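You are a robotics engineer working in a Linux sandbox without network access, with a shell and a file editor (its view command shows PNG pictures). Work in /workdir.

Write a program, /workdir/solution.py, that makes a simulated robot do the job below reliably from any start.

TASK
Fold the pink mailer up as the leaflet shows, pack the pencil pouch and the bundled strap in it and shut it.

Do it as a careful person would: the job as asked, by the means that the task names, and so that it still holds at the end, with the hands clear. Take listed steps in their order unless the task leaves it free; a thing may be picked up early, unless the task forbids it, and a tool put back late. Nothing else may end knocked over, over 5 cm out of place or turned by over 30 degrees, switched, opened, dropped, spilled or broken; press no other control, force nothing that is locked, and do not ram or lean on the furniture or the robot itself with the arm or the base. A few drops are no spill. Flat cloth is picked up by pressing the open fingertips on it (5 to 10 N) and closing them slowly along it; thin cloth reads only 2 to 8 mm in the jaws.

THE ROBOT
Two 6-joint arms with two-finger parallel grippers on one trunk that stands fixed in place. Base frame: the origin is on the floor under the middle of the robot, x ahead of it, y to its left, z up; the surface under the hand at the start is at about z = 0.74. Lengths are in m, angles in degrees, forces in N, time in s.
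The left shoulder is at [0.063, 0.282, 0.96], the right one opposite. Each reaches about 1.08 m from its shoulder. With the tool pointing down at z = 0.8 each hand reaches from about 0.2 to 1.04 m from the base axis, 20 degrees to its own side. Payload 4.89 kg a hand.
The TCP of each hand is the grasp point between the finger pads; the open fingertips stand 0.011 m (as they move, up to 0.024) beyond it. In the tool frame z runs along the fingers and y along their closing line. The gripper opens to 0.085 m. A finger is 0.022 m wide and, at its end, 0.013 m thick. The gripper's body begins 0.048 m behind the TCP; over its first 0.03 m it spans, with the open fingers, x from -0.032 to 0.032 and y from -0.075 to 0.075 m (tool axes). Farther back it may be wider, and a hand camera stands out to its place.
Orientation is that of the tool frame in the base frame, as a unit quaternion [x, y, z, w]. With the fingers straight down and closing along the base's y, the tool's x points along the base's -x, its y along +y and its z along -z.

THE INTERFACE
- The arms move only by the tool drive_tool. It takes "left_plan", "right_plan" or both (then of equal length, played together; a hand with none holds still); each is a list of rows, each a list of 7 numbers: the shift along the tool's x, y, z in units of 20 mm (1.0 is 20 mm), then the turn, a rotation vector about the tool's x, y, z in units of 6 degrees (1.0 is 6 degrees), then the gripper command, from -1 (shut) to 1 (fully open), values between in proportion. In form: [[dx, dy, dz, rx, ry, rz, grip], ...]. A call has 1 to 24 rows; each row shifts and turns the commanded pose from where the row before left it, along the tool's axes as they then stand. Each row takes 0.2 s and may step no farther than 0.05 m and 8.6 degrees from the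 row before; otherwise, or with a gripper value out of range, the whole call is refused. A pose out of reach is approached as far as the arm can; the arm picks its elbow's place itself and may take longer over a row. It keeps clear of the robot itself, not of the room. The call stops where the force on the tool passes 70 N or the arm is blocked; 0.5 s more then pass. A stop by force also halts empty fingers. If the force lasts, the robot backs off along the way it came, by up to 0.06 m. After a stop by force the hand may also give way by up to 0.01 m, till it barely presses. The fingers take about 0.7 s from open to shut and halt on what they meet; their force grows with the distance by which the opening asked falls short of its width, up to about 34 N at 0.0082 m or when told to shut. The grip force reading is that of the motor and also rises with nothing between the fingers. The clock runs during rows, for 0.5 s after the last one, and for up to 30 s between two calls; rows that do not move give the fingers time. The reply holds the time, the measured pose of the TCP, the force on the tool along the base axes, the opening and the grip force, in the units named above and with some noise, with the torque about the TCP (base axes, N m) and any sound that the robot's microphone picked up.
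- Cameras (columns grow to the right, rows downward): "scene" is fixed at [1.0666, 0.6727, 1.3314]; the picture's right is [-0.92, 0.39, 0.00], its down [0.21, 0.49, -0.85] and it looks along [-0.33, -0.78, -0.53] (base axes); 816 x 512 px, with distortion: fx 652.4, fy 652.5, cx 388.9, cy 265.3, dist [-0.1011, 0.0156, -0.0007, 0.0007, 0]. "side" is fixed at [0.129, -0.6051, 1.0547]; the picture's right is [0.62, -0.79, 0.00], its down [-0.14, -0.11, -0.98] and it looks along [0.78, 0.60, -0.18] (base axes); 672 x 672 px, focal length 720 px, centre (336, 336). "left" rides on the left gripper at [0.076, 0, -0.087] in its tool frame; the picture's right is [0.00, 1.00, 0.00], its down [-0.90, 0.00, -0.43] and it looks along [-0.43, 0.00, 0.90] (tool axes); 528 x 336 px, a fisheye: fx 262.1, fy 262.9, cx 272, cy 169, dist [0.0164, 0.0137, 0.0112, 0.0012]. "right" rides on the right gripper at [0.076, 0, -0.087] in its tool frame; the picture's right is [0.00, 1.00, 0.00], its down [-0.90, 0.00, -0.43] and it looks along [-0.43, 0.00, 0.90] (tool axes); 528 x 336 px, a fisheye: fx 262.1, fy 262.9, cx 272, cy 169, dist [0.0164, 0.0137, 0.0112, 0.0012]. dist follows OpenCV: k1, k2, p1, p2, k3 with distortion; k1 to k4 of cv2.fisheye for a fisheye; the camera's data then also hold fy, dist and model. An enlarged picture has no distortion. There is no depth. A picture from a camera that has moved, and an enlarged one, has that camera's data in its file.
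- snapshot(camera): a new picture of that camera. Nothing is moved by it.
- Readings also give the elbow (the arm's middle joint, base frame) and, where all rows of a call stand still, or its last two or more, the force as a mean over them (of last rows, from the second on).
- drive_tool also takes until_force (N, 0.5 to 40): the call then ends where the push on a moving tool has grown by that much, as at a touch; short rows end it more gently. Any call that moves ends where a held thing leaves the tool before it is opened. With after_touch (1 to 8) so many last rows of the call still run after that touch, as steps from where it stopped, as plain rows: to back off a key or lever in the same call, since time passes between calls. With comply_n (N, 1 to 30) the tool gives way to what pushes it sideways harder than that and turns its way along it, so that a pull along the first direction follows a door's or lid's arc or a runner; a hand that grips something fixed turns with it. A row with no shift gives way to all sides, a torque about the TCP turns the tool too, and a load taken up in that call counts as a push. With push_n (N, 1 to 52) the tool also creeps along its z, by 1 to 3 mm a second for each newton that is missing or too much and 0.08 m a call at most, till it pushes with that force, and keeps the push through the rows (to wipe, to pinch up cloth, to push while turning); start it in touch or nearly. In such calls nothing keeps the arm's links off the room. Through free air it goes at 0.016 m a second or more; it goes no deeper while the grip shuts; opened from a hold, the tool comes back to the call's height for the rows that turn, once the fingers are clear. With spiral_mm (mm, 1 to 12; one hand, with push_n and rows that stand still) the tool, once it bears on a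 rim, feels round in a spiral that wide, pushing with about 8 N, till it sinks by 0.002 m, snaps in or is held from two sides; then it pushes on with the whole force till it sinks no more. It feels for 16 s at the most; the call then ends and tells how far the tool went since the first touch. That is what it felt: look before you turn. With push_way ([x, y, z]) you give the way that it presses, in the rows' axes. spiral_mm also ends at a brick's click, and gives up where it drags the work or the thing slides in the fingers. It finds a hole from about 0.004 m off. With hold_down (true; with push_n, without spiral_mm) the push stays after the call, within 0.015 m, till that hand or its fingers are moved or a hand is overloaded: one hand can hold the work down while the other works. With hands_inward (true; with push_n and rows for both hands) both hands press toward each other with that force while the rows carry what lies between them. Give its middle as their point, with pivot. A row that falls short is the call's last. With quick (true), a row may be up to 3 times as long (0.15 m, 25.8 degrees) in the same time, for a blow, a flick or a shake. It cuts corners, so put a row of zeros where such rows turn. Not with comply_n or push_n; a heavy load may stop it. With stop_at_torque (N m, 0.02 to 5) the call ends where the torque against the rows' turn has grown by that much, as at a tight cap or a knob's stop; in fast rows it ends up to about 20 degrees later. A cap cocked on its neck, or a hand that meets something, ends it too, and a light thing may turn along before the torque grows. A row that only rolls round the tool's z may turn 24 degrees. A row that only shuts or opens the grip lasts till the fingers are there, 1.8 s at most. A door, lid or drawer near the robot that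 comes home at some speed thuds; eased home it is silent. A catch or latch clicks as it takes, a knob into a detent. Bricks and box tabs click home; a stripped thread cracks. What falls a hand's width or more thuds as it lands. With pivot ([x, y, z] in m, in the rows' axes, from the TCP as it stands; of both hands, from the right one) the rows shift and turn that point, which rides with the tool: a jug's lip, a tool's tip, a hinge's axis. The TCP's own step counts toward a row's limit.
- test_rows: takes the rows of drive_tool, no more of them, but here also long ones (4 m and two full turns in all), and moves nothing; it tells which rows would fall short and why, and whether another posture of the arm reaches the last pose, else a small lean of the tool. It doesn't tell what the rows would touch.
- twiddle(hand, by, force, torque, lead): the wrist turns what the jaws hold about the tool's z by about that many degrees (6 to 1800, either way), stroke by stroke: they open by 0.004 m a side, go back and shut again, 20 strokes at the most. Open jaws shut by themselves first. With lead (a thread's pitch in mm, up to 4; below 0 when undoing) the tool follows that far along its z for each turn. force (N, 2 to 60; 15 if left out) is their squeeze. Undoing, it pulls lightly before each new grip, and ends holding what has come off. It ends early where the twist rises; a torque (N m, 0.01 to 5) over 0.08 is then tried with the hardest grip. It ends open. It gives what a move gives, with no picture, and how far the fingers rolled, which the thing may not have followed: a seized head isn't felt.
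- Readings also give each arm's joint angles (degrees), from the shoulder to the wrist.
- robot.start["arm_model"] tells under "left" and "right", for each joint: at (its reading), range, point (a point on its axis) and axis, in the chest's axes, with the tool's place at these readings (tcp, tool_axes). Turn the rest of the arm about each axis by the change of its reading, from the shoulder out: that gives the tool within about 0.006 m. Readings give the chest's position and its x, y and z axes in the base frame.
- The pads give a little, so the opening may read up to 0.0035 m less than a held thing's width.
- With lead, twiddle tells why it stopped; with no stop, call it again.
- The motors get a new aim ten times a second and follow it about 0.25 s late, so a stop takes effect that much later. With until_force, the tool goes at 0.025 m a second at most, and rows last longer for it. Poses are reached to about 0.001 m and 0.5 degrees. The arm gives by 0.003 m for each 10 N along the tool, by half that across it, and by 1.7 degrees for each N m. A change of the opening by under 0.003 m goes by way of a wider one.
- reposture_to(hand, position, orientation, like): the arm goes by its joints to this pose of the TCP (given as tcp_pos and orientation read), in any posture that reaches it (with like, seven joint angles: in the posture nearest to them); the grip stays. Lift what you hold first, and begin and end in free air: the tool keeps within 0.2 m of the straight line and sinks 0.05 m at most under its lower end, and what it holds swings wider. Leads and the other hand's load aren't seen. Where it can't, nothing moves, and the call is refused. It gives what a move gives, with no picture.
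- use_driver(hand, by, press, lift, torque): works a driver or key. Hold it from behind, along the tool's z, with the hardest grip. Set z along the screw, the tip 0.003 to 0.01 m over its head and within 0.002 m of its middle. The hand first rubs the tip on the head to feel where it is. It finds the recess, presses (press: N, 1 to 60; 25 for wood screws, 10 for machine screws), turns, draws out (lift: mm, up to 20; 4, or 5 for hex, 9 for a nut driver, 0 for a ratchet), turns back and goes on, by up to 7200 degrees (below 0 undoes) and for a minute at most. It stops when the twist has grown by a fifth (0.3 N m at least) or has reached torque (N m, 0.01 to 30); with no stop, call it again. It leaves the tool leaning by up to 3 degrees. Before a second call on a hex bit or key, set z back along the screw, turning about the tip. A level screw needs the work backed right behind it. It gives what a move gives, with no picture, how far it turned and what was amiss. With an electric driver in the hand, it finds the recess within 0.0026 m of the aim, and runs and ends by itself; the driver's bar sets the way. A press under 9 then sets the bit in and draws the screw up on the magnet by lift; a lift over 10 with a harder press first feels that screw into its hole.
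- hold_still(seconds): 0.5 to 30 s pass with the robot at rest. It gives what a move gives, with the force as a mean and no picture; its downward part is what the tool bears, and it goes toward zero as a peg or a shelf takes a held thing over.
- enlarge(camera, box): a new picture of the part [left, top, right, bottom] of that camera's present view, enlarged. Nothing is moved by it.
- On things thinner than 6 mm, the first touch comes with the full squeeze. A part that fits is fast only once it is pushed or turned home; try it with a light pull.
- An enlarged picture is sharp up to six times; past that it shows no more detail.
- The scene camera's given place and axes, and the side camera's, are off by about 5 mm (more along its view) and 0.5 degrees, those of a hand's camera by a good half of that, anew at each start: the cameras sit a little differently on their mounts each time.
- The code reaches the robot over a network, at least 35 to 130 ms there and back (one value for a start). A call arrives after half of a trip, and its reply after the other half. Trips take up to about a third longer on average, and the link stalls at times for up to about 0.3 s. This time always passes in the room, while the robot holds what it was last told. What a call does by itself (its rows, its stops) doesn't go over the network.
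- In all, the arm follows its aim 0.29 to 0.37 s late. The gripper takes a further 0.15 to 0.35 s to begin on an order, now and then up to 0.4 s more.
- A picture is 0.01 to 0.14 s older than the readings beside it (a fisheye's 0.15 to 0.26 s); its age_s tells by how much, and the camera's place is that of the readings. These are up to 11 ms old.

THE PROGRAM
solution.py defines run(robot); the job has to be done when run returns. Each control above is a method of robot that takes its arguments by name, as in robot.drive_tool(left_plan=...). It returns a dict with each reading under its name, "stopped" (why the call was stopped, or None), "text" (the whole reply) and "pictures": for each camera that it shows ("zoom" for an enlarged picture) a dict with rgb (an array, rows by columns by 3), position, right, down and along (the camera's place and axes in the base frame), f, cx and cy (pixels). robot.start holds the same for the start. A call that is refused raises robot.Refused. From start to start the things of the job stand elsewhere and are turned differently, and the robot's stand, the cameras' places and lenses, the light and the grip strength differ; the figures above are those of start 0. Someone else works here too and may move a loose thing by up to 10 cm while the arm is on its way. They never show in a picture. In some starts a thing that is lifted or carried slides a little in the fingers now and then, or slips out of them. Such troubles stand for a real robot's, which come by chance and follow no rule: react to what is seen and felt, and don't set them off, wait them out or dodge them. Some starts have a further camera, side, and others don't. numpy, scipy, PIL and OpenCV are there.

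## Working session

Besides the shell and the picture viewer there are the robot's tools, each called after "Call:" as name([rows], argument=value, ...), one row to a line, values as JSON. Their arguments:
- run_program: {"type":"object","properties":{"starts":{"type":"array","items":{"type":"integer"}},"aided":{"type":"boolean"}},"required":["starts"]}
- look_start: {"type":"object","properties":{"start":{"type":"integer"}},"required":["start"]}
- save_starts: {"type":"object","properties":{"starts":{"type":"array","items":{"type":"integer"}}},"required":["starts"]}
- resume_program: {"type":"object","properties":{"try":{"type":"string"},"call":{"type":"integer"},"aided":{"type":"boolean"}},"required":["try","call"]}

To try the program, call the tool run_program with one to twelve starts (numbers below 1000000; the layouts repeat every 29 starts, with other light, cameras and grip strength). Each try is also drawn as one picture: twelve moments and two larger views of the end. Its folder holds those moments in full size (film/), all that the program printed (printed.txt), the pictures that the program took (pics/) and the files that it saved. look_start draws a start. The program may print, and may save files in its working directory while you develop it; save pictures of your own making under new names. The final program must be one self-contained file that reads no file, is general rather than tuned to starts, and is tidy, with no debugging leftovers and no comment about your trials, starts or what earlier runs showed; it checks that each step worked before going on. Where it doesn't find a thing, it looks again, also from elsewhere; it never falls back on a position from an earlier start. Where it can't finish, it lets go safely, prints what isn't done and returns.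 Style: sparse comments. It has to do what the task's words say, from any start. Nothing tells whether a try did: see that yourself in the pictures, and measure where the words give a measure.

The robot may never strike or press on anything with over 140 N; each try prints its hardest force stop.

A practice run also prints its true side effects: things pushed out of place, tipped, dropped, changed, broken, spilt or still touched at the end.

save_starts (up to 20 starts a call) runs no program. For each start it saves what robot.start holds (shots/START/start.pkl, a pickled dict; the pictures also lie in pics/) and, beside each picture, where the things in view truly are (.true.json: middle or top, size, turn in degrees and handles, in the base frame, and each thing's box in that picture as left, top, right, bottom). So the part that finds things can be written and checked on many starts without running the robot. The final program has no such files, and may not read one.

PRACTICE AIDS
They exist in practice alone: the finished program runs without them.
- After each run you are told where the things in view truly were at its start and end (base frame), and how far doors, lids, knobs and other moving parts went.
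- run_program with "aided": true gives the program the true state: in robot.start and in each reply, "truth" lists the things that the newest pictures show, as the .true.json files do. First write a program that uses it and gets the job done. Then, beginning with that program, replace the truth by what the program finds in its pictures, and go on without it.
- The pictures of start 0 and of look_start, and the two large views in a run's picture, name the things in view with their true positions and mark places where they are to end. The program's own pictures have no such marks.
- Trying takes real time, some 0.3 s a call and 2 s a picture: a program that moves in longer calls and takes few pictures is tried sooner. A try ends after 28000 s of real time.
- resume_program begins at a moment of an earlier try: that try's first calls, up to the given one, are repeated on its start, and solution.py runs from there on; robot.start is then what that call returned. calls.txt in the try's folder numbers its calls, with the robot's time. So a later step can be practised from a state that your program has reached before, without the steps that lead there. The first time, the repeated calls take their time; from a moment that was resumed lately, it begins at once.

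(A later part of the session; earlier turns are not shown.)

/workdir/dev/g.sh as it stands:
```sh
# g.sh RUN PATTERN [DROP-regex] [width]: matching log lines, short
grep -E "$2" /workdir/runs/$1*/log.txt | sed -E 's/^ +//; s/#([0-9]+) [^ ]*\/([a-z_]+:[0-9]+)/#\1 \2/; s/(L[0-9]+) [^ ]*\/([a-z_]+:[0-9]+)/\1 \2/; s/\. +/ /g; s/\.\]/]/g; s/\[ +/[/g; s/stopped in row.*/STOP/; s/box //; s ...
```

Call:
run_program(starts=[2,14,0,1,4,6,7,9], aided=true)

```text
start 2: the program ran to its end; ended at 741 s after 337 calls; force stops 0; side effects: none; picture: runs/067_start2/film.png
truly, at the start (base frame, m): pink mailer middle [0.642, -0.134, 0.741], turned -98.0 degrees; pencil pouch middle [0.853, 0.101, 0.749], turned 6.0 degrees; pink mailer inside top [0.646, -0.135, 0.743], turned -98.0 degrees; bundled strap middle [0.89, -0.322, 0.748], turned 102.0 degrees; pink mailer left inner wall middle [0.669, 0.049, 0.741], turned to 0.0 degrees (shut 90.0, open 0.0); pink mailer right front ear middle [0.544, -0.232, 0.741], turned to -0.0 degrees (shut 90.0, open 0.0); pink mailer left wall top middle [0.664, 0.017, 0.741], turned to 0.0 degrees (shut 90.0, open 0.0); pink mailer right wall top middle [0.619, -0.286, 0.741], turned to 0.0 degrees (shut 90.0, open 0.0); pink mailer right inner wall middle [0.614, -0.318, 0.741], turned to 0.0 degrees (shut 90.0, open 0.0); pink mailer right outer wall middle [0.624, -0.253, 0.741], turned to -0.0 degrees (shut 90.0, open 0.0); pink mailer left outer wall middle [0.659, -0.015, 0.741], turned to -0.0 degrees (shut 90.0, open 0.0); pink mailer front wall middle [0.559, -0.122, 0.741], turned to 0.0 degrees (shut 90.0, open 0.0); pink mailer left front ear middle [0.577, -0.012, 0.741], turned to -0.0 degrees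 (shut 90.0, open 0.0); pink mailer left back ear middle [0.739, -0.036, 0.741], turned to 0.0 degrees (shut 90.0, open 0.0); pink mailer right back ear middle [0.706, -0.256, 0.741], turned to 0.0 degrees (shut 90.0, open 0.0); pivot pin middle [0.665, -0.47, 0.763], turned -90.0 degrees
truly, at the end (base frame, m): pink mailer middle [0.619, -0.093, 0.741], turned -89.0 degrees; pencil pouch middle [0.614, -0.094, 0.752], turned -90.0 degrees; pink mailer inside top [0.623, -0.093, 0.743], turned -89.0 degrees; bundled strap middle [0.615, -0.095, 0.769], turned -89.0 degrees; pink mailer right wall top middle [0.62, -0.181, 0.8], turned to 93.1 degrees (shut 90.0, open 0.0); pink mailer left wall top middle [0.618, -0.005, 0.801], turned to 85.8 degrees (shut 90.0, open 0.0); pink mailer right outer wall middle [0.62, -0.184, 0.771], turned to 89.5 degrees (shut 90.0, open 0.0); pink mailer right front ear middle [0.588, -0.181, 0.771], turned to 89.4 degrees (shut 90.0, open 0.0); pink mailer left outer wall middle [0.618, -0.002, 0.771], turned to 89.5 degrees (shut 90.0, open 0.0); pink mailer left front ear middle [0.586, -0.006, 0.771], turned to 89.4 degrees (shut 90.0, open 0.0); pink mailer right lid wing middle [0.62, -0.173, 0.777], turned to 89.0 degrees (shut 90.0, open 0.0); pink mailer right inner wall middle [0.62, -0.177, 0.771], turned to 86.2 degrees (shut 90.0, open 0.0); pink mailer left inner wall middle [0.618, -0.009, 0.772], turned to 93.5 degrees (shut 90.0, open 0.0); pink mailer left lid wing middle [0.619, -0.014, 0.777], turned to 90.6 degrees (shut 90.0, open 0.0); pink mailer right back ear middle [0.649, -0.181, 0.769], turned to 89.5 degrees (shut 90.0, open 0.0); pink mailer left back ear middle [0.647, -0.005, 0.769], turned to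 89.5 degrees (shut 90.0, open 0.0)
truly, parts that move: pink mailer left inner wall turns from 90 (shut) to 0 (open) degrees: 0 at the start, 0 to 109 on the way, 93.5 at the end; pink mailer right front ear turns from 90 (shut) to 0 (open) degrees: -0 at the start, -1.2 to 152.5 on the way, 89.4 at the end; pink mailer left wall top turns from 90 (shut) to 0 (open) degrees: 0 at the start, 0 to 88.8 on the way, 85.8 at the end; pink mailer right wall top turns from 90 (shut) to 0 (open) degrees: 0 at the start, 0 to 93.6 on the way, 93.1 at the end; pink mailer right inner wall turns from 90 (shut) to 0 (open) degrees: 0 at the start, 0 to 110.3 on the way, 86.2 at the end; pink mailer right outer wall turns from 90 (shut) to 0 (open) degrees: -0 at the start, -0 to 90.5 on the way, 89.5 at the end; pink mailer left outer wall turns from 90 (shut) to 0 (open) degrees: -0 at the start, -0.1 to 90.4 on the way, 89.5 at the end; pink mailer front wall turns from 90 (shut) to 0 (open) degrees: 0 at the start, 0 to 95.2 on the way, 86.5 at the end
done box 0.4 0.8 y-0.0 t0 | lfe=89 lbe=90 lw=91 lo=90 lt=86 li=94 rfe=89 rbe=90 rw=89 ro=90 rt=93 ri=86 wing z [0.777, 0.777]

start 14: the program ran to its end; ended at 691 s after 327 calls; force stops 0; side effects: none; picture: runs/067_start14/film.png
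truly, at the start (base frame, m): pink mailer middle [0.594, -0.061, 0.741], turned -59.0 degrees; pencil pouch middle [0.602, 0.24, 0.749], turned 114.0 degrees; pink mailer inside top [0.598, -0.059, 0.743], turned -59.0 degrees; bundled strap middle [0.925, -0.064, 0.748], turned 174.0 degrees; pink mailer right front ear middle [0.581, -0.199, 0.741], turned to -0.0 degrees (shut 90.0, open 0.0); pink mailer right wall top middle [0.673, -0.193, 0.741], turned to 0.0 degrees (shut 90.0, open 0.0); pink mailer right outer wall middle [0.656, -0.165, 0.741], turned to -0.0 degrees (shut 90.0, open 0.0); pink mailer right inner wall middle [0.689, -0.221, 0.741], turned to 0.0 degrees (shut 90.0, open 0.0); pink mailer front wall middle [0.523, -0.104, 0.741], turned to 0.0 degrees (shut 90.0, open 0.0); pink mailer right back ear middle [0.722, -0.115, 0.741], turned to 0.0 degrees (shut 90.0, open 0.0); pink mailer left lid wing middle [0.685, 0.111, 0.741], turned to 0.0 degrees (shut 90.0, open 0.0); leaflet middle [0.852, 0.251, 0.873], turned -42.0 degrees; pink mailer left back ear middle [0.608, 0.076, 0.741], turned to 0.0 degrees (shut 90.0, open 0.0); pink mailer left inner wall middle [0.499, 0.098, 0.741], turned to 0.0 degrees (shut 90.0, open 0.0); pink mailer back wall middle [0.666, -0.018, 0.741], turned to -0.0 degrees (shut 90.0, open 0.0); pink mailer left wall top middle [0.516, 0.07, 0.741], turned to 0.0 degrees (shut 90.0, open 0.0)
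truly, at the end (base frame, m): pink mailer middle [0.546, -0.047, 0.741], turned -76.0 degrees; pencil pouch middle [0.538, -0.047, 0.752], turned -77.0 degrees; pink mailer inside top [0.55, -0.046, 0.743], turned -76.0 degrees; bundled strap middle [0.541, -0.047, 0.769], turned -77.0 degrees; pink mailer right wall top middle [0.567, -0.132, 0.8], turned to 92.2 degrees (shut 90.0, open 0.0); pink mailer left wall top middle [0.525, 0.038, 0.801], turned to 90.4 degrees (shut 90.0, open 0.0); pink mailer right front ear middle [0.535, -0.14, 0.771], turned to 89.4 degrees (shut 90.0, open 0.0); pink mailer right outer wall middle [0.568, -0.135, 0.771], turned to 89.5 degrees (shut 90.0, open 0.0); pink mailer left outer wall middle [0.524, 0.042, 0.771], turned to 89.5 degrees (shut 90.0, open 0.0); pink mailer left front ear middle [0.494, 0.031, 0.771], turned to 89.4 degrees (shut 90.0, open 0.0); pink mailer right lid wing middle [0.566, -0.124, 0.777], turned to 89.0 degrees (shut 90.0, open 0.0); pink mailer right inner wall middle [0.566, -0.128, 0.771], turned to 87.1 degrees (shut 90.0, open 0.0); pink mailer left lid wing middle [0.528, 0.031, 0.777], turned to 89.0 degrees (shut 90.0, open 0.0); pink mailer left inner wall middle [0.526, 0.035, 0.771], turned to 88.9 degrees (shut 90.0, open 0.0); pink mailer right back ear middle [0.595, -0.125, 0.769], turned to 89.5 degrees (shut 90.0, open 0.0); pink mailer left back ear middle [0.554, 0.045, 0.769], turned to 89.5 degrees (shut 90.0, open 0.0)
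truly, parts that move: pink mailer right front ear turns from 90 (shut) to 0 (open) degrees: -0 at the start, -1.1 to 159.2 on the way, 89.4 at the end; pink mailer right wall top turns from 90 (shut) to 0 (open) degrees: 0 at the start, 0 to 94.6 on the way, 92.2 at the end; pink mailer right outer wall turns from 90 (shut) to 0 (open) degrees: -0 at the start, -0.1 to 90.4 on the way, 89.5 at the end; pink mailer right inner wall turns from 90 (shut) to 0 (open) degrees: 0 at the start, 0 to 103.4 on the way, 87.1 at the end; pink mailer front wall turns from 90 (shut) to 0 (open) degrees: 0 at the start, 0 to 94.7 on the way, 86.2 at the end; pink mailer right back ear turns from 90 (shut) to 0 (open) degrees: 0 at the start, -27.9 to 144.9 on the way, 89.5 at the end; pink mailer left lid wing turns from 90 (shut) to 0 (open) degrees: 0 at the start, 0 to 171.2 on the way, 89 at the end; pink mailer left back ear turns from 90 (shut) to 0 (open) degrees: 0 at the start, -27.8 to 150.1 on the way, 89.5 at the end
done box 0.5 -0.3 y0.2 t0 | lfe=89 lbe=90 lw=89 lo=90 lt=90 li=89 rfe=89 rbe=90 rw=89 ro=90 rt=92 ri=87 wing z [0.777, 0.777]

start 0: the program ran to its end; ended at 691 s after 331 calls; force stops 0; side effects: none; picture: runs/067_start0/film.png
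truly, at the start (base frame, m): pink mailer middle [0.734, -0.047, 0.741], turned -104.0 degrees; pencil pouch middle [0.993, 0.095, 0.749], turned 93.0 degrees; pink mailer inside top [0.738, -0.048, 0.743], turned -104.0 degrees; bundled strap middle [0.948, -0.297, 0.748], turned -100.0 degrees; pink mailer right inner wall middle [0.688, -0.227, 0.741], turned to 0.0 degrees (shut 90.0, open 0.0); pivot pin middle [0.715, -0.47, 0.763], turned -90.0 degrees; pink mailer right wall top middle [0.696, -0.196, 0.741], turned to 0.0 degrees (shut 90.0, open 0.0); pink mailer left inner wall middle [0.78, 0.133, 0.741], turned to 0.0 degrees (shut 90.0, open 0.0); pink mailer right outer wall middle [0.704, -0.164, 0.741], turned to -0.0 degrees (shut 90.0, open 0.0); pink mailer right front ear middle [0.627, -0.134, 0.741], turned to -0.0 degrees (shut 90.0, open 0.0); return spring middle [0.785, -0.47, 0.755], turned -90.0 degrees; pink mailer left wall top middle [0.772, 0.102, 0.741], turned to 0.0 degrees (shut 90.0, open 0.0); pink mailer left front ear middle [0.682, 0.081, 0.741], turned to -0.0 degrees (shut 90.0, open 0.0); ball grip middle [0.715, -0.555, 0.758], turned -90.0 degrees; pink mailer left outer wall middle [0.764, 0.07, 0.741], turned to -0.0 degrees (shut 90.0, open 0.0); press ram middle [0.865, -0.47, 0.791], turned -90.0 degrees
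truly, at the end (base frame, m): pink mailer middle [0.663, -0.016, 0.741], turned -88.0 degrees; pencil pouch middle [0.657, -0.015, 0.752], turned -87.0 degrees; pink mailer inside top [0.667, -0.016, 0.743], turned -88.0 degrees; bundled strap middle [0.657, -0.016, 0.769], turned -87.0 degrees; pink mailer right wall top middle [0.667, -0.104, 0.8], turned to 90.9 degrees (shut 90.0, open 0.0); pink mailer left wall top middle [0.659, 0.071, 0.8], turned to 91.4 degrees (shut 90.0, open 0.0); pink mailer right outer wall middle [0.667, -0.107, 0.771], turned to 89.5 degrees (shut 90.0, open 0.0); pink mailer right front ear middle [0.635, -0.105, 0.771], turned to 89.4 degrees (shut 90.0, open 0.0); pink mailer left outer wall middle [0.659, 0.075, 0.771], turned to 89.5 degrees (shut 90.0, open 0.0); pink mailer left front ear middle [0.627, 0.07, 0.771], turned to 89.4 degrees (shut 90.0, open 0.0); pink mailer right lid wing middle [0.667, -0.096, 0.777], turned to 89.7 degrees (shut 90.0, open 0.0); pink mailer right inner wall middle [0.667, -0.1, 0.771], turned to 88.4 degrees (shut 90.0, open 0.0); pink mailer left lid wing middle [0.661, 0.064, 0.777], turned to 89.0 degrees (shut 90.0, open 0.0); pink mailer left inner wall middle [0.66, 0.068, 0.771], turned to 87.9 degrees (shut 90.0, open 0.0); pink mailer right back ear middle [0.697, -0.102, 0.769], turned to 89.5 degrees (shut 90.0, open 0.0); pink mailer left back ear middle [0.689, 0.073, 0.769], turned to 89.5 degrees (shut 90.0, open 0.0)
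truly, parts that move: pink mailer right inner wall turns from 90 (shut) to 0 (open) degrees: 0 at the start, 0 to 103.2 on the way, 88.4 at the end; pink mailer right wall top turns from 90 (shut) to 0 (open) degrees: 0 at the start, 0 to 93.8 on the way, 90.9 at the end; pink mailer left inner wall turns from 90 (shut) to 0 (open) degrees: 0 at the start, 0 to 109.2 on the way, 87.9 at the end; pink mailer right outer wall turns from 90 (shut) to 0 (open) degrees: -0 at the start, -0 to 90.4 on the way, 89.5 at the end; pink mailer right front ear turns from 90 (shut) to 0 (open) degrees: -0 at the start, -1.1 to 148.9 on the way, 89.4 at the end; pink mailer left wall top turns from 90 (shut) to 0 (open) degrees: 0 at the start, 0 to 93.9 on the way, 91.4 at the end; pink mailer left front ear turns from 90 (shut) to 0 (open) degrees: -0 at the start, -1.1 to 152.9 on the way, 89.4 at the end; pink mailer left outer wall turns from 90 (shut) to 0 (open) degrees: -0 at the start, -0.1 to 90.4 on the way, 89.5 at the end
done box 1.3 -1.2 y-0.1 t0 | lfe=89 lbe=90 lw=89 lo=90 lt=91 li=88 rfe=89 rbe=90 rw=90 ro=90 rt=91 ri=88 wing z [0.777, 0.777]

start 1: the program ran to its end; ended at 685 s after 315 calls; force stops 0; side effects: none; picture: runs/067_start1/film.png
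truly, at the start (base frame, m): pink mailer middle [0.562, -0.038, 0.741], turned -44.0 degrees; pencil pouch middle [0.57, 0.246, 0.749], turned 22.0 degrees; pink mailer inside top [0.565, -0.035, 0.743], turned -44.0 degrees; bundled strap middle [0.868, -0.076, 0.748], turned -49.0 degrees; pink mailer left lid wing middle [0.604, 0.152, 0.741], turned to 0.0 degrees (shut 90.0, open 0.0); pink mailer right front ear middle [0.586, -0.174, 0.741], turned to -0.0 degrees (shut 90.0, open 0.0); pink mailer front wall middle [0.505, -0.098, 0.741], turned to 0.0 degrees (shut 90.0, open 0.0); pink mailer tuck flap middle [0.731, 0.138, 0.741], turned to -0.0 degrees (shut 90.0, open 0.0); leaflet middle [0.892, 0.229, 0.873], turned -44.0 degrees; pink mailer right outer wall middle [0.649, -0.121, 0.741], turned to -0.0 degrees (shut 90.0, open 0.0); pink mailer left back ear middle [0.539, 0.098, 0.741], turned to 0.0 degrees (shut 90.0, open 0.0); pink mailer right wall top middle [0.673, -0.144, 0.741], turned to 0.0 degrees (shut 90.0, open 0.0); pink mailer lid middle [0.677, 0.081, 0.741], turned to -0.0 degrees (shut 90.0, open 0.0); pink mailer right inner wall middle [0.696, -0.166, 0.741], turned to 0.0 degrees (shut 90.0, open 0.0); pink mailer left front ear middle [0.425, -0.02, 0.741], turned to -0.0 degrees (shut 90.0, open 0.0); pink mailer right back ear middle [0.699, -0.056, 0.741], turned to 0.0 degrees (shut 90.0, open 0.0)
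truly, at the end (base frame, m): pink mailer middle [0.531, -0.034, 0.741], turned -78.0 degrees; pencil pouch middle [0.525, -0.035, 0.752], turned -78.0 degrees; pink mailer inside top [0.535, -0.033, 0.743], turned -78.0 degrees; bundled strap middle [0.525, -0.038, 0.769], turned -78.0 degrees; pink mailer left wall top middle [0.512, 0.052, 0.8], turned to 91.7 degrees (shut 90.0, open 0.0); pink mailer right wall top middle [0.549, -0.12, 0.8], turned to 90.8 degrees (shut 90.0, open 0.0); pink mailer left outer wall middle [0.512, 0.055, 0.771], turned to 89.5 degrees (shut 90.0, open 0.0); pink mailer right outer wall middle [0.55, -0.123, 0.771], turned to 89.5 degrees (shut 90.0, open 0.0); pink mailer right front ear middle [0.518, -0.127, 0.771], turned to 89.4 degrees (shut 90.0, open 0.0); pink mailer left front ear middle [0.481, 0.045, 0.771], turned to 89.4 degrees (shut 90.0, open 0.0); pink mailer left lid wing middle [0.515, 0.044, 0.777], turned to 89.0 degrees (shut 90.0, open 0.0); pink mailer right lid wing middle [0.548, -0.112, 0.777], turned to 90.0 degrees (shut 90.0, open 0.0); pink mailer right inner wall middle [0.549, -0.116, 0.771], turned to 88.5 degrees (shut 90.0, open 0.0); pink mailer left inner wall middle [0.513, 0.048, 0.771], turned to 87.6 degrees (shut 90.0, open 0.0); pink mailer left back ear middle [0.541, 0.058, 0.769], turned to 89.5 degrees (shut 90.0, open 0.0); pink mailer right back ear middle [0.578, -0.114, 0.769], turned to 89.5 degrees (shut 90.0, open 0.0)
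truly, parts that move: pink mailer left lid wing turns from 90 (shut) to 0 (open) degrees: 0 at the start, -1 to 163.3 on the way, 89 at the end; pink mailer right front ear turns from 90 (shut) to 0 (open) degrees: -0 at the start, -1.2 to 153.1 on the way, 89.4 at the end; pink mailer front wall turns from 90 (shut) to 0 (open) degrees: 0 at the start, 0 to 96.3 on the way, 86 at the end; pink mailer tuck flap turns from 90 (shut) to 0 (open) degrees: -0 at the start, -0 to 117 on the way, 88.1 at the end; pink mailer right outer wall turns from 90 (shut) to 0 (open) degrees: -0 at the start, -0.1 to 90.4 on the way, 89.5 at the end; pink mailer left back ear turns from 90 (shut) to 0 (open) degrees: 0 at the start, -31 to 149.3 on the way, 89.5 at the end; pink mailer right wall top turns from 90 (shut) to 0 (open) degrees: 0 at the start, 0 to 94 on the way, 90.8 at the end; pink mailer lid turns from 90 (shut) to 0 (open) degrees: -0 at the start, -5.3 to 96.9 on the way, 91.3 at the end
done box -1.3 -0.3 y0.1 t0 | lfe=89 lbe=90 lw=89 lo=90 lt=92 li=88 rfe=89 rbe=90 rw=90 ro=90 rt=91 ri=88 wing z [0.777, 0.777]

start 4: the program ran to its end; ended at 688 s after 322 calls; force stops 0; side effects: none; picture: runs/067_start4/film.png
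truly, at the start (base frame, m): pink mailer middle [0.708, 0.157, 0.741], turned -88.0 degrees; pencil pouch middle [0.968, 0.32, 0.749], turned -81.0 degrees; pink mailer inside top [0.712, 0.158, 0.743], turned -88.0 degrees; bundled strap middle [0.988, -0.068, 0.748], turned 99.0 degrees; pink mailer left inner wall middle [0.701, 0.343, 0.741], turned to 0.0 degrees (shut 90.0, open 0.0); pink mailer left wall top middle [0.702, 0.311, 0.741], turned to 0.0 degrees (shut 90.0, open 0.0); pink mailer left outer wall middle [0.703, 0.278, 0.741], turned to -0.0 degrees (shut 90.0, open 0.0); pink mailer left front ear middle [0.622, 0.265, 0.741], turned to -0.0 degrees (shut 90.0, open 0.0); pink mailer left back ear middle [0.786, 0.272, 0.741], turned to 0.0 degrees (shut 90.0, open 0.0); pivot pin middle [0.715, -0.27, 0.763], turned -90.0 degrees; pink mailer right inner wall middle [0.716, -0.028, 0.741], turned to 0.0 degrees (shut 90.0, open 0.0); pink mailer right front ear middle [0.631, 0.043, 0.741], turned to -0.0 degrees (shut 90.0, open 0.0); pink mailer left lid wing middle [0.87, 0.265, 0.741], turned to 0.0 degrees (shut 90.0, open 0.0); pink mailer right wall top middle [0.715, 0.004, 0.741], turned to 0.0 degrees (shut 90.0, open 0.0); ball grip middle [0.715, -0.355, 0.758], turned -90.0 degrees; pink mailer front wall middle [0.625, 0.154, 0.741], turned to 0.0 degrees (shut 90.0, open 0.0)
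truly, at the end (base frame, m): pink mailer middle [0.661, 0.09, 0.741], turned -90.0 degrees; pencil pouch middle [0.658, 0.093, 0.752], turned -90.0 degrees; pink mailer inside top [0.665, 0.09, 0.743], turned -90.0 degrees; bundled strap middle [0.658, 0.089, 0.769], turned -90.0 degrees; pink mailer left wall top middle [0.661, 0.177, 0.801], turned to 86.8 degrees (shut 90.0, open 0.0); pink mailer right wall top middle [0.661, 0.002, 0.801], turned to 83.6 degrees (shut 90.0, open 0.0); pink mailer left front ear middle [0.628, 0.177, 0.771], turned to 89.4 degrees (shut 90.0, open 0.0); pink mailer left outer wall middle [0.661, 0.181, 0.771], turned to 89.5 degrees (shut 90.0, open 0.0); pink mailer right outer wall middle [0.661, -0.001, 0.771], turned to 89.6 degrees (shut 90.0, open 0.0); pink mailer right front ear middle [0.629, 0.002, 0.771], turned to 89.4 degrees (shut 90.0, open 0.0); pink mailer left inner wall middle [0.661, 0.174, 0.772], turned to 92.5 degrees (shut 90.0, open 0.0); pink mailer left lid wing middle [0.661, 0.169, 0.777], turned to 90.5 degrees (shut 90.0, open 0.0); pink mailer right inner wall middle [0.661, 0.006, 0.772], turned to 95.7 degrees (shut 90.0, open 0.0); pink mailer right lid wing middle [0.662, 0.01, 0.777], turned to 89.3 degrees (shut 90.0, open 0.0); pivot pin middle [0.715, -0.27, 0.763], turned -90.0 degrees; pink mailer left back ear middle [0.69, 0.177, 0.769], turned to 89.5 degrees (shut 90.0, open 0.0)
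truly, parts that move: pink mailer left inner wall turns from 90 (shut) to 0 (open) degrees: 0 at the start, 0 to 106.9 on the way, 92.5 at the end; pink mailer left wall top turns from 90 (shut) to 0 (open) degrees: 0 at the start, 0 to 89.1 on the way, 86.8 at the end; pink mailer left outer wall turns from 90 (shut) to 0 (open) degrees: -0 at the start, -0 to 90.4 on the way, 89.5 at the end; pink mailer left front ear turns from 90 (shut) to 0 (open) degrees: -0 at the start, -1.1 to 154.1 on the way, 89.4 at the end; pink mailer left back ear turns from 90 (shut) to 0 (open) degrees: 0 at the start, -30.3 to 148.5 on the way, 89.5 at the end; pink mailer right inner wall turns from 90 (shut) to 0 (open) degrees: 0 at the start, 0 to 109.7 on the way, 95.7 at the end; pink mailer right front ear turns from 90 (shut) to 0 (open) degrees: -0 at the start, -1.1 to 150.4 on the way, 89.4 at the end; pink mailer left lid wing turns from 90 (shut) to 0 (open) degrees: 0 at the start, -0.5 to 172 on the way, 90.5 at the end
done box -0.5 -3.3 y-0.6 t0 | lfe=89 lbe=90 lw=90 lo=90 lt=87 li=92 rfe=89 rw=89 ro=90 rt=84 ri=96 wing z [0.777, 0.777]

start 6: the program ran to its end; ended at 703 s after 333 calls; force stops 0; side effects: none; picture: runs/067_start6/film.png
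truly, at the start (base frame, m): pink mailer middle [0.696, 0.039, 0.741], turned -106.0 degrees; pencil pouch middle [0.922, 0.199, 0.749], turned -146.0 degrees; pink mailer inside top [0.7, 0.038, 0.743], turned -106.0 degrees; bundled strap middle [0.818, -0.221, 0.748], turned -139.0 degrees; pink mailer left front ear middle [0.647, 0.168, 0.741], turned to -0.0 degrees (shut 90.0, open 0.0); pink mailer right inner wall middle [0.645, -0.139, 0.741], turned to 0.0 degrees (shut 90.0, open 0.0); pink mailer right front ear middle [0.586, -0.045, 0.741], turned to -0.0 degrees (shut 90.0, open 0.0); pink mailer right wall top middle [0.653, -0.108, 0.741], turned to 0.0 degrees (shut 90.0, open 0.0); pink mailer left inner wall middle [0.747, 0.217, 0.741], turned to 0.0 degrees (shut 90.0, open 0.0); pink mailer left wall top middle [0.738, 0.186, 0.741], turned to 0.0 degrees (shut 90.0, open 0.0); pink mailer left outer wall middle [0.729, 0.155, 0.741], turned to -0.0 degrees (shut 90.0, open 0.0); pink mailer right outer wall middle [0.662, -0.077, 0.741], turned to -0.0 degrees (shut 90.0, open 0.0); pink mailer front wall middle [0.616, 0.062, 0.741], turned to 0.0 degrees (shut 90.0, open 0.0); pink mailer right back ear middle [0.744, -0.091, 0.741], turned to 0.0 degrees (shut 90.0, open 0.0); pink mailer left back ear middle [0.805, 0.123, 0.741], turned to 0.0 degrees (shut 90.0, open 0.0); pivot pin middle [0.715, -0.37, 0.763], turned -90.0 degrees
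truly, at the end (base frame, m): pink mailer middle [0.665, 0.014, 0.741], turned -85.0 degrees; pencil pouch middle [0.661, 0.014, 0.752], turned 95.0 degrees; pink mailer inside top [0.669, 0.014, 0.743], turned -85.0 degrees; bundled strap middle [0.662, 0.013, 0.769], turned -85.0 degrees; pink mailer right wall top middle [0.673, -0.074, 0.801], turned to 90.4 degrees (shut 90.0, open 0.0); pink mailer left wall top middle [0.657, 0.101, 0.801], turned to 90.0 degrees (shut 90.0, open 0.0); pink mailer right outer wall middle [0.673, -0.077, 0.771], turned to 89.5 degrees (shut 90.0, open 0.0); pink mailer left front ear middle [0.625, 0.098, 0.771], turned to 89.4 degrees (shut 90.0, open 0.0); pink mailer right front ear middle [0.641, -0.076, 0.771], turned to 89.4 degrees (shut 90.0, open 0.0); pink mailer left outer wall middle [0.657, 0.105, 0.771], turned to 89.5 degrees (shut 90.0, open 0.0); pink mailer right lid wing middle [0.673, -0.065, 0.777], turned to 89.7 degrees (shut 90.0, open 0.0); pink mailer right inner wall middle [0.673, -0.07, 0.771], turned to 88.9 degrees (shut 90.0, open 0.0); pink mailer left lid wing middle [0.659, 0.093, 0.777], turned to 90.7 degrees (shut 90.0, open 0.0); pink mailer left inner wall middle [0.658, 0.097, 0.772], turned to 89.3 degrees (shut 90.0, open 0.0); pink mailer right back ear middle [0.703, -0.071, 0.769], turned to 89.5 degrees (shut 90.0, open 0.0); pink mailer left back ear middle [0.687, 0.104, 0.769], turned to 89.5 degrees (shut 90.0, open 0.0)
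truly, parts that move: pink mailer left front ear turns from 90 (shut) to 0 (open) degrees: -0 at the start, -1.3 to 151 on the way, 89.4 at the end; pink mailer right inner wall turns from 90 (shut) to 0 (open) degrees: 0 at the start, 0 to 109.5 on the way, 88.9 at the end; pink mailer right front ear turns from 90 (shut) to 0 (open) degrees: -0 at the start, -1.3 to 150.2 on the way, 89.4 at the end; pink mailer right wall top turns from 90 (shut) to 0 (open) degrees: 0 at the start, 0 to 93.6 on the way, 90.4 at the end; pink mailer left inner wall turns from 90 (shut) to 0 (open) degrees: 0 at the start, 0 to 108.8 on the way, 89.3 at the end; pink mailer left wall top turns from 90 (shut) to 0 (open) degrees: 0 at the start, 0 to 93.3 on the way, 90 at the end; pink mailer left outer wall turns from 90 (shut) to 0 (open) degrees: -0 at the start, -0.1 to 90.4 on the way, 89.5 at the end; pink mailer right outer wall turns from 90 (shut) to 0 (open) degrees: -0 at the start, -0 to 90.4 on the way, 89.5 at the end
done box 1.5 -2.0 y-0.6 t0 | lfe=89 lbe=90 lw=91 lo=90 lt=90 li=89 rfe=89 rbe=90 rw=90 ro=90 rt=90 ri=89 wing z [0.777, 0.777]

start 7: the program ran to its end; ended at 716 s after 325 calls; force stops 0; side effects: none; picture: runs/067_start7/film.png
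truly, at the start (base frame, m): pink mailer middle [0.736, 0.052, 0.741], turned -123.0 degrees; pencil pouch middle [0.969, 0.155, 0.749], turned 41.0 degrees; pink mailer inside top [0.739, 0.049, 0.743], turned -123.0 degrees; bundled strap middle [0.888, -0.235, 0.748], turned 152.0 degrees; pink mailer left front ear middle [0.727, 0.189, 0.741], turned to -0.0 degrees (shut 90.0, open 0.0); pink mailer front wall middle [0.666, 0.097, 0.741], turned to 0.0 degrees (shut 90.0, open 0.0); pink mailer left wall top middle [0.819, 0.18, 0.741], turned to 0.0 degrees (shut 90.0, open 0.0); pink mailer left inner wall middle [0.837, 0.207, 0.741], turned to 0.0 degrees (shut 90.0, open 0.0); pink mailer left outer wall middle [0.801, 0.153, 0.741], turned to -0.0 degrees (shut 90.0, open 0.0); pink mailer right inner wall middle [0.635, -0.104, 0.741], turned to 0.0 degrees (shut 90.0, open 0.0); pink mailer right wall top middle [0.652, -0.077, 0.741], turned to 0.0 degrees (shut 90.0, open 0.0); pink mailer left back ear middle [0.865, 0.1, 0.741], turned to 0.0 degrees (shut 90.0, open 0.0); pink mailer right front ear middle [0.606, 0.003, 0.741], turned to -0.0 degrees (shut 90.0, open 0.0); pink mailer right outer wall middle [0.67, -0.05, 0.741], turned to -0.0 degrees (shut 90.0, open 0.0); pink mailer back wall middle [0.806, 0.006, 0.741], turned to -0.0 degrees (shut 90.0, open 0.0); pink mailer right back ear middle [0.744, -0.086, 0.741], turned to 0.0 degrees (shut 90.0, open 0.0)
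truly, at the end (base frame, m): pink mailer middle [0.668, -0.017, 0.741], turned -86.0 degrees; pencil pouch middle [0.659, -0.02, 0.752], turned -86.0 degrees; pink mailer inside top [0.672, -0.016, 0.743], turned -86.0 degrees; bundled strap middle [0.66, -0.018, 0.769], turned -86.0 degrees; pink mailer left wall top middle [0.662, 0.071, 0.8], turned to 91.8 degrees (shut 90.0, open 0.0); pink mailer right wall top middle [0.674, -0.104, 0.8], turned to 90.9 degrees (shut 90.0, open 0.0); pink mailer left outer wall middle [0.662, 0.074, 0.771], turned to 89.5 degrees (shut 90.0, open 0.0); pink mailer left front ear middle [0.629, 0.068, 0.772], turned to 89.4 degrees (shut 90.0, open 0.0); pink mailer right outer wall middle [0.674, -0.108, 0.771], turned to 89.5 degrees (shut 90.0, open 0.0); pink mailer right front ear middle [0.641, -0.106, 0.772], turned to 89.4 degrees (shut 90.0, open 0.0); pink mailer left lid wing middle [0.663, 0.063, 0.777], turned to 89.0 degrees (shut 90.0, open 0.0); pink mailer left inner wall middle [0.662, 0.067, 0.771], turned to 87.5 degrees (shut 90.0, open 0.0); pink mailer right lid wing middle [0.674, -0.096, 0.777], turned to 89.2 degrees (shut 90.0, open 0.0); pink mailer right inner wall middle [0.674, -0.1, 0.771], turned to 88.4 degrees (shut 90.0, open 0.0); pink mailer left back ear middle [0.691, 0.073, 0.769], turned to 89.5 degrees (shut 90.0, open 0.0); pink mailer right back ear middle [0.704, -0.102, 0.769], turned to 89.5 degrees (shut 90.0, open 0.0)
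truly, parts that move: pink mailer left front ear turns from 90 (shut) to 0 (open) degrees: -0 at the start, -1.1 to 159.4 on the way, 89.4 at the end; pink mailer front wall turns from 90 (shut) to 0 (open) degrees: 0 at the start, 0 to 96.5 on the way, 85.1 at the end; pink mailer left wall top turns from 90 (shut) to 0 (open) degrees: 0 at the start, 0 to 93.9 on the way, 91.8 at the end; pink mailer left inner wall turns from 90 (shut) to 0 (open) degrees: 0 at the start, 0 to 109.3 on the way, 87.5 at the end; pink mailer left outer wall turns from 90 (shut) to 0 (open) degrees: -0 at the start, -0.1 to 90.4 on the way, 89.5 at the end; pink mailer right inner wall turns from 90 (shut) to 0 (open) degrees: 0 at the start, 0 to 109.6 on the way, 88.4 at the end; pink mailer right wall top turns from 90 (shut) to 0 (open) degrees: 0 at the start, 0 to 93.7 on the way, 90.9 at the end; pink mailer left back ear turns from 90 (shut) to 0 (open) degrees: 0 at the start, -27.2 to 154 on the way, 89.5 at the end
done box 0.3 0.1 y-0.4 t0 | lfe=89 lbe=90 lw=89 lo=90 lt=92 li=88 rfe=89 rbe=90 rw=89 ro=90 rt=91 ri=88 wing z [0.777, 0.777]

start 9: the program ran to its end; ended at 429 s after 216 calls; force stops 0; side effects: none; picture: runs/067_start9/film.png
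truly, at the start (base frame, m): pink mailer middle [0.725, 0.025, 0.741], turned -90.0 degrees; pencil pouch middle [0.868, 0.305, 0.749], turned -35.0 degrees; pink mailer inside top [0.729, 0.025, 0.743], turned -90.0 degrees; bundled strap middle [0.895, -0.174, 0.748], turned -8.0 degrees; pink mailer left inner wall middle [0.724, 0.211, 0.741], turned to 0.0 degrees (shut 90.0, open 0.0); pink mailer left wall top middle [0.724, 0.178, 0.741], turned to 0.0 degrees (shut 90.0, open 0.0); pink mailer left front ear middle [0.642, 0.136, 0.741], turned to -0.0 degrees (shut 90.0, open 0.0); pink mailer left outer wall middle [0.724, 0.146, 0.741], turned to -0.0 degrees (shut 90.0, open 0.0); pivot pin middle [0.715, -0.27, 0.763], turned -90.0 degrees; pink mailer left back ear middle [0.807, 0.137, 0.741], turned to 0.0 degrees (shut 90.0, open 0.0); pink mailer right inner wall middle [0.726, -0.161, 0.741], turned to 0.0 degrees (shut 90.0, open 0.0); ball grip middle [0.715, -0.355, 0.758], turned -90.0 degrees; pink mailer right front ear middle [0.644, -0.087, 0.741], turned to -0.0 degrees (shut 90.0, open 0.0); pink mailer right wall top middle [0.726, -0.128, 0.741], turned to 0.0 degrees (shut 90.0, open 0.0); return spring middle [0.785, -0.27, 0.755], turned -90.0 degrees; pink mailer front wall middle [0.642, 0.025, 0.741], turned to 0.0 degrees (shut 90.0, open 0.0)
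truly, at the end (base frame, m): pink mailer middle [0.663, 0.093, 0.741], turned -90.0 degrees; pencil pouch middle [0.774, 0.324, 0.749], turned -33.0 degrees; pink mailer inside top [0.667, 0.093, 0.743], turned -90.0 degrees; bundled strap middle [0.895, -0.174, 0.748], turned -8.0 degrees; pink mailer right lid wing middle [0.724, -0.009, 0.853], turned to 1.0 degrees (shut 90.0, open 0.0); pink mailer right wall top middle [0.662, 0.005, 0.8], turned to 92.3 degrees (shut 90.0, open 0.0); pink mailer left lid wing middle [0.725, 0.193, 0.853], turned to 1.3 degrees (shut 90.0, open 0.0); pink mailer left back ear middle [0.695, 0.18, 0.771], turned to 89.4 degrees (shut 90.0, open 0.0); pink mailer right outer wall middle [0.662, 0.001, 0.771], turned to 89.5 degrees (shut 90.0, open 0.0); pink mailer right front ear middle [0.63, 0.005, 0.771], turned to 89.4 degrees (shut 90.0, open 0.0); pink mailer right inner wall middle [0.662, 0.009, 0.771], turned to 87.0 degrees (shut 90.0, open 0.0); pink mailer right back ear middle [0.695, 0.005, 0.771], turned to 89.4 degrees (shut 90.0, open 0.0); pivot pin middle [0.715, -0.27, 0.763], turned -90.0 degrees; pink mailer left outer wall middle [0.663, 0.184, 0.771], turned to 89.5 degrees (shut 90.0, open 0.0); pink mailer left inner wall middle [0.663, 0.176, 0.771], turned to 86.2 degrees (shut 90.0, open 0.0); pink mailer left wall top middle [0.663, 0.18, 0.8], turned to 93.1 degrees (shut 90.0, open 0.0)
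truly, parts that move: pink mailer left inner wall turns from 90 (shut) to 0 (open) degrees: 0 at the start, 0 to 109.5 on the way, 86.2 at the end; pink mailer left wall top turns from 90 (shut) to 0 (open) degrees: 0 at the start, 0 to 94.3 on the way, 93.1 at the end; pink mailer left front ear turns from 90 (shut) to 0 (open) degrees: -0 at the start, -1.2 to 153.7 on the way, 89.4 at the end; pink mailer left outer wall turns from 90 (shut) to 0 (open) degrees: -0 at the start, -0 to 90.4 on the way, 89.5 at the end; pink mailer left back ear turns from 90 (shut) to 0 (open) degrees: 0 at the start, -30.8 to 148.5 on the way, 89.4 at the end; pink mailer right inner wall turns from 90 (shut) to 0 (open) degrees: 0 at the start, 0 to 107.7 on the way, 87 at the end; pink mailer right front ear turns from 90 (shut) to 0 (open) degrees: -0 at the start, -1.2 to 156.4 on the way, 89.4 at the end; pink mailer right wall top turns from 90 (shut) to 0 (open) degrees: 0 at the start, 0 to 93.6 on the way, 92.3 at the end
TROUBLE #212 the left hand does not hold what it should ['<lambda>:745', 'pack:1148', 'pick:1140', 'pinch:658'] box -0.2 1.1 y-0.7 t0 | lbe=89 lo=90 lt=93 li=86 rfe=89 rbe=89 ro=90 rt=92 ri=87
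```

```bash
cd /workdir; bash dev/g.sh 067_start9 "pack|pick|ITEM|TEXT" "lfe|lbe|rfe|rbe|lo|ro|lt|rt|li|ri" 200 | tail -14; echo; bash dev/g.sh 067_start4 "clasp|roll_side|first_side|second_side" "lfe|lbe|rfe|rbe" | cut -c1-130
```

```text
ITEM L1 pencil pouch score 0.87 err [2.2 1.7] -1 at [-278.9  146.5    9 ]
ITEM L1 bundled strap score 0.87 err [0.6 -2 ] -0 at [200.3 169 8 ]
STEP 8 packing the pouch #203 t409
#205 fetch:1109 l [-241 148 130] w0.2 F [-0 -0 -1] -0.2 1.1 y-0.7 t0 |
#206 fetch:1110 l [-210 205 104] w85.0 F [-1 1 -0] -0.2 1.1 y-0.7 t0 |
ITEM L20 pencil pouch score 0.93 err [0.6 1.6] -0 at [-211 207.4    9 ]
#209 pick:1137 l [-210 207 36] w73.7 F [-0 0 0] -0.2 1.1 y-0.7 t0 |
#210 pick:1138 l [-210 206 11] w73.7 F [0 0 1] -0.2 1.1 y-0.7 t0 |
#211 pick:1140 l [-210 206 3] w37.7 F [0 0 -0] -0.2 1.1 y-0.7 t0 |
#212 pick:1140 l [-209 206 3] w37.7 F [1 -0 -0] -0.2 1.1 y-0.7 t0 |
TROUBLE #212 the left hand does not hold what it should ['<lambda>:745', 'pack:1148', 'pick:1140', 'pinch:658'] -0.2 1.1 y-0.7 t0 |
TEXT time: 428.6 left_tcp_pos: [0.8662, 0.3035, 0.7651] left_orientation: [0.297, 0.955, -0.002, 0.001] left_wrist_force: [-0.3, -0.6, -0.2] left_torque: [0.01, 0.01, -0.02] left_opening: 0.0377 left_

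#120 nudge_back:950 l [-176 107 122] w0.0 F [-0 0 -0] -1.1 0.4 y-0.2 t0 | f=87 b=73
#121 nudge_back:950 l [-123 110 92] w0.0 F [0 1 1] -1.1 0.4 y-0.4 t0 | f=87 b=74
#122 nudge_back:951 l [-122 93 100] w0.0 F [0 1 0] -1.1 0.4 y-0.4 t0 | f=87 b=84
#123 nudge_back:952 l [-175 91 129] w0.0 F [0 0 -1] -1.1 0.4 y-0.2 t0 | f=87 b=82
#124 nudge_back:954 l [-221 -30 169] w0.0 F [-1 -2 0] -1.1 0.4 y-0.4 t0 | f=87 b=82
SEE #126 L15 nudge_back:954 True [0.89, 0.89] -0.8 0.7 y-0.5 t0 | f=87 b=82
#127 clasp_ears:959 r [29 -57 32] w2.7 F [0 -1 5] -0.8 0.7 y-0.2 t0 | f=83 b=81
#128 clasp_ears:961 l [-93 -25 88] w49.7 F [-0 -1 1] -0.8 0.7 y-0.2 t0 | f=83 b=80
#129 clasp_ears:961 l [-95 6 21] w49.7 F [0 1 -1] -0.8 0.7 y-0.2 t0 | f=83 b=80
#130 clasp_ears:962 l [-89 8 18] w3.3 F [-1 0 0] -0.8 0.7 y-0.2 t0 | f=83 b=80
#131 clasp_ears:963 l [-88 7 19] w3.3 F [-2 2 -0] -0.8 0.7 y-0.2 t0 | f=83 b=80
#132 clasp_ears:963 l [-88 7 19] w3.3 F [-2 1 -1] -0.8 0.7 y-0.2 t0 | f=83 b=80
#133 clasp_ears:964 r [31 -58 35] w50.4 F [0 0 0] 0.2 0.8 y0.1 t0 | f=83 b=80
#134 clasp_ears:964 r [59 -64 85] w50.4 F [-0 -1 -0] 0.2 -0.2 y0.1 t0 | f=83 b=80
#135 clasp_ears:970 l [-87 7 18] w2.9 F [1 1 2] 0.2 0.8 y0.1 t0 | f=83 b=80
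#136 clasp_ears:970 l [-87 7 18] w2.9 F [-0 1 7] 0.2 0.8 y0.1 t0 | f=84 b=80
#137 clasp_ears:970 l [-87 6 16] w2.9 F [0 -1 11] 0.2 0.8 y0.1 t0 | f=84 b=82
#138 clasp_ears:970 l [-87 6 16] w2.9 F [-0 -3 12] 0.2 0.8 y0.1 t0 | f=86 b=83
#139 clasp_ears:971 l [-88 6 15] w3.5 F [1 1 4] 0.2 -0.2 y0.1 t0 | f=86 b=83
#140 clasp_ears:973 r [222 -31 171] w0.0 F [-1 0 0] 0.2 -0.2 y-0.3 t0 | f=86 b=83
SEE #142 L16 clasp_ears:973 True [0.86, 0.86] 0.7 -0.5 y-0.7 t0 | f=86 b=83
#143 raise_side:993 l [-90 6 32] w3.5 F [0 -1 -1] -1.3 -0.6 y-0.7 t8 | f=86 b=83
#144 raise_side:994 r [160 -3 12] w0.0 F [-0 0 -0] -2.3 -0.6 y-0.3 t8 | f=86 b=83 ro=4
#145 raise_side:995 l [-86 6 15] w3.3 F [0 0 2] 1.6 0.5 y0.1 t1 | f=86 ro=28 rt=7 ri=6
#146 raise_side:996 r [146 -2 40] w0.0 F [2 0 -1] 1.6 0.5 y-0.2 t1 | f=86 ro=42
#147 raise_side:997 r [94 -2 88] w0.0 F [2 1 0] 0.7 -2.5 y-1.5 t0 | f=86 ro=90 rt=6 ri=5
#148 raise_side:998 r [58 -2 77] w0.0 F [0 1 2] -0.3 -1.5 y-0.9 t0 | f=86 ro=90 rt=59 ri=12
#149 roll_side:1010 r [88 -1 74] w66.4 F [-0 -0 2] 0.7 -1.5 y-0.9 t0 | f=86 ro=89 rt=65 ri=10
#150 roll_side:1011 r [74 -2 53] w47.5 F [1 1 2] 0.7 -0.5 y-0.9 t0 | f=86 ro=90 rt=82 ri=10
#151 roll_side:1013 r [84 -3 18] w18.3 F [0 1 -1] 0.7 -0.5 y-0.6 t1 | f=86 b=84 ro=89 rt=79 ri=90
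#152 roll_side:1019 r [84 21 28] w16.9 F [0 -0 -0] 0.5 4.5 y2.6 t0 | f=86 ro=90 rt=75 ri=95  STOP
#153 roll_side:1019 r [86 25 28] w17.8 F [-1 -1 3] 1.5 5.5 y2.9 t0 | f=86 ro=89 rt=75 ri=95
#154 roll_side:1022 r [85 26 17] w17.2 F [0 -4 13] 1.5 4.5 y2.6 t0 | f=86 b=84 ro=90 rt=71 ri=101
#155 roll_side:1023 r [88 25 17] w10.4 F [2 -2 14] 1.5 4.5 y2.6 t0 | f=86 ro=90 rt=70 ri=110
#156 roll_side:1024 r [88 26 16] w13.0 F [0 -1 11] 0.5 4.5 y2.6 t0 | f=86 ro=90 rt=81 ri=98 click, click
#157 roll_side:1027 r [87 25 14] w13.0 F [0 -2 28] 0.5 4.5 y2.6 t0 | f=86 b=84 ro=90 rt=87 ri=93
#158 roll_side:1029 r [88 23 16] w13.0 F [1 1 2] 1.6 2.5 y1.0 t0 | f=86 b=84 ro=90 rt=86 ri=93
#159 roll_side:1030 r [88 21 17] w39.9 F [0 1 3] 1.6 2.5 y1.0 t0 | f=86 b=84 ro=90 rt=86 ri=93
#160 roll_side:1031 r [89 21 96] w39.9 F [-1 0 0] 0.6 2.5 y1.0 t0 | f=86 ro=90 rt=86 ri=93
#161 first_side:1046 l [-87 5 18] w50.5 F [-0 0 -0] 0.6 2.5 y1.0 t0 | f=86 ro=90 rt=86 ri=93
#162 first_side:1046 l [-86 -22 72] w50.5 F [-0 -0 -0] 0.6 2.5 y1.0 t0 | f=86 ro=90 rt=86 ri=93
#163 check_side:1035 l [-220 -29 170] w0.0 F [-0 0 -0] 0.6 2.5 y1.0 t0 | ro=90 rt=86 ri=93
SEE #166 L17 check_side:1035 True [0.9, 0.9] -0.4 0.8 y-0.0 t0 | ro=90(86) rt=86(63) ri=93(90)
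#167 hold_front:911 r [57 -57 77] w60.0 F [1 0 0] -0.4 0.8 y0.3 t0 | f=86 b=84 ro=90 rt=86 ri=93
#168 hold_front:911 r [33 -56 37] w60.0 F [-0 -0 -0] -0.4 0.8 y-0.0 t0 | f=86 b=84 ro=90 rt=86 ri=93
#169 hold_front:912 r [30 -56 32] w2.6 F [0 -0 0] -0.4 -0.2 y-0.0 t0 | f=86 b=84 ro=90 rt=86 ri=93
#170 hold_front:912 r [30 -56 33] w3.5 F [0 -1 0] -0.4 -0.2 y0.3 t1 | f=86 b=84 ro=90 rt=86 ri=93
#171 hold_front:914 l [-220 -31 169] w0.0 F [-1 0 1] -0.4 -0.2 y0.3 t1 | f=86 b=84 ro=90 rt=86 ri=93
SEE #173 L18 hold_front:914 True [0.88, 0.88] -1.7 0.1 y-0.3 t1 | f=86 b=84 ro=90 rt=86(90) ri=93(90)
#174 raise_side:993 r [37 -56 45] w2.7 F [0 -0 1] 1.3 0.0 y-0.3 t12 | f=86 b=84 ro=90 rt=86 ri=93
#175 raise_side:994 l [-161 -1 12] w0.0 F [-0 -0 -0] 0.3 0.0 y-0.6 t12 | f=86 b=84 ro=90 rt=86 ri=93
#176 raise_side:995 r [29 -55 33] w2.7 F [1 -0 0] -1.7 1.1 y-0.3 t0 | f=87 b=84 lo=30 lt=7 li=6 ro=90 rt=86 ri=93
#177 raise_side:996 l [-147 -3 40] w0.0 F [-1 -0 -1] -1.7 1.1 y-0.3 t0 | f=87 lo=44 lt=3 ro=90 rt=86 ri=93
#178 raise_side:997 l [-95 -2 89] w0.0 F [-0 -0 -0] -1.7 1.1 y-0.3 t0 | f=87 lo=90 lt=6 li=5 ro=90 rt=86 ri=93
#179 raise_side:998 l [-57 -2 76] w0.0 F [-0 1 1] -1.7 1.1 y-0.6 t0 | f=87 lo=90 lt=60 li=13 ro=90 rt=86 ri=94
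#180 roll_side:1010 l [-88 -1 74] w65.8 F [0 0 2] -1.7 1.1 y-0.3 t0 | f=86 lo=89 lt=65 li=9 ro=90 rt=86 ri=94
#181 roll_side:1011 l [-73 -2 54] w47.1 F [-1 -0 1] -1.7 1.1 y-0.0 t0 | f=86 lo=90 lt=81 li=10 ro=90 rt=86 ri=94
#182 roll_side:1013 l [-85 -1 17] w18.6 F [-0 0 0] -1.7 1.1 y-0.3 t0 | f=87 b=84 lo=90 lt=79 li=90 ro=90 rt=86 ri=94
#183 roll_side:1019 l [-84 10 24] w23.1 F [0 -0 -1] 0.3 3.0 y-1.0 t1 | f=86 lo=90 lt=72 li=107 ro=90 rt=86 ri=94  STOP
#184 roll_side:1019 l [-86 26 26] w17.2 F [-0 -1 1] 0.3 3.0 y-1.0 t1 | f=86 b=84 lo=90 lt=72 li=107 ro=90 rt=86 ri=94
#185 roll_side:1022 l [-85 26 16] w17.2 F [0 -1 12] 0.3 3.0 y-0.9 t0 | f=86 b=84 lo=90 lt=82 li=97 ro=90 rt=86 ri=94 click, click
#186 roll_side:1023 l [-87 26 16] w10.4 F [-0 -0 11] 0.3 3.0 y-0.9 t1 | f=86 b=84 lo=90 lt=83 li=97 ro=90 rt=86 ri=94
#187 roll_side:1024 l [-87 26 16] w13.2 F [0 1 12] 0.3 3.0 y-0.9 t0 | f=86 b=84 lo=90 lt=83 li=96 ro=90 rt=86 ri=94
#188 roll_side:1027 l [-86 25 14] w13.2 F [1 -0 29] 0.3 3.0 y-0.9 t1 | f=86 b=84 lo=90 lt=89 li=91 ro=90 rt=86 ri=94
#189 roll_side:1029 l [-88 25 16] w13.2 F [0 2 1] -0.7 2.0 y-0.6 t0 | f=86 b=84 lo=90 lt=88 li=91 ro=90 rt=86 ri=94
#190 roll_side:1030 l [-88 24 17] w40.0 F [0 1 1] -0.7 2.0 y-0.6 t0 | f=86 b=84 lo=90 lt=88 li=91 ro=90 rt=86 ri=94
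#191 roll_side:1031 l [-88 22 98] w40.0 F [1 -0 1] -0.7 2.0 y-0.6 t0 | f=86 lo=90 lt=88 li=91 ro=90 rt=86 ri=94
#192 second_side:1054 r [31 -54 35] w49.4 F [-0 -0 0] -0.7 2.0 y-0.6 t0 | f=86 lo=90 lt=88 li=91 ro=90 rt=86 ri=94
#193 second_side:1054 r [61 -58 87] w49.4 F [-0 -1 -0] -0.7 2.0 y-0.6 t0 | f=86 lo=90 lt=88 li=91 ro=90 rt=86 ri=94
#194 check_side:1035 l [-220 -28 171] w0.0 F [-0 -0 -0] -0.7 2.0 y-0.6 t0 | lo=90 lt=88 li=91 ro=90 rt=86 ri=94
SEE #197 L19 check_side:1035 True [0.92, 0.93] -0.6 0.2 y-0.2 t0 | lo=90(86) lt=88(63) li=91 ro=90 rt=86(90) ri=94(90)
```

View /workdir/runs/067_start9/x_212.png

```text
The path /workdir/runs/067_start9/x_212.png does not exist. Please provide a valid path.
```

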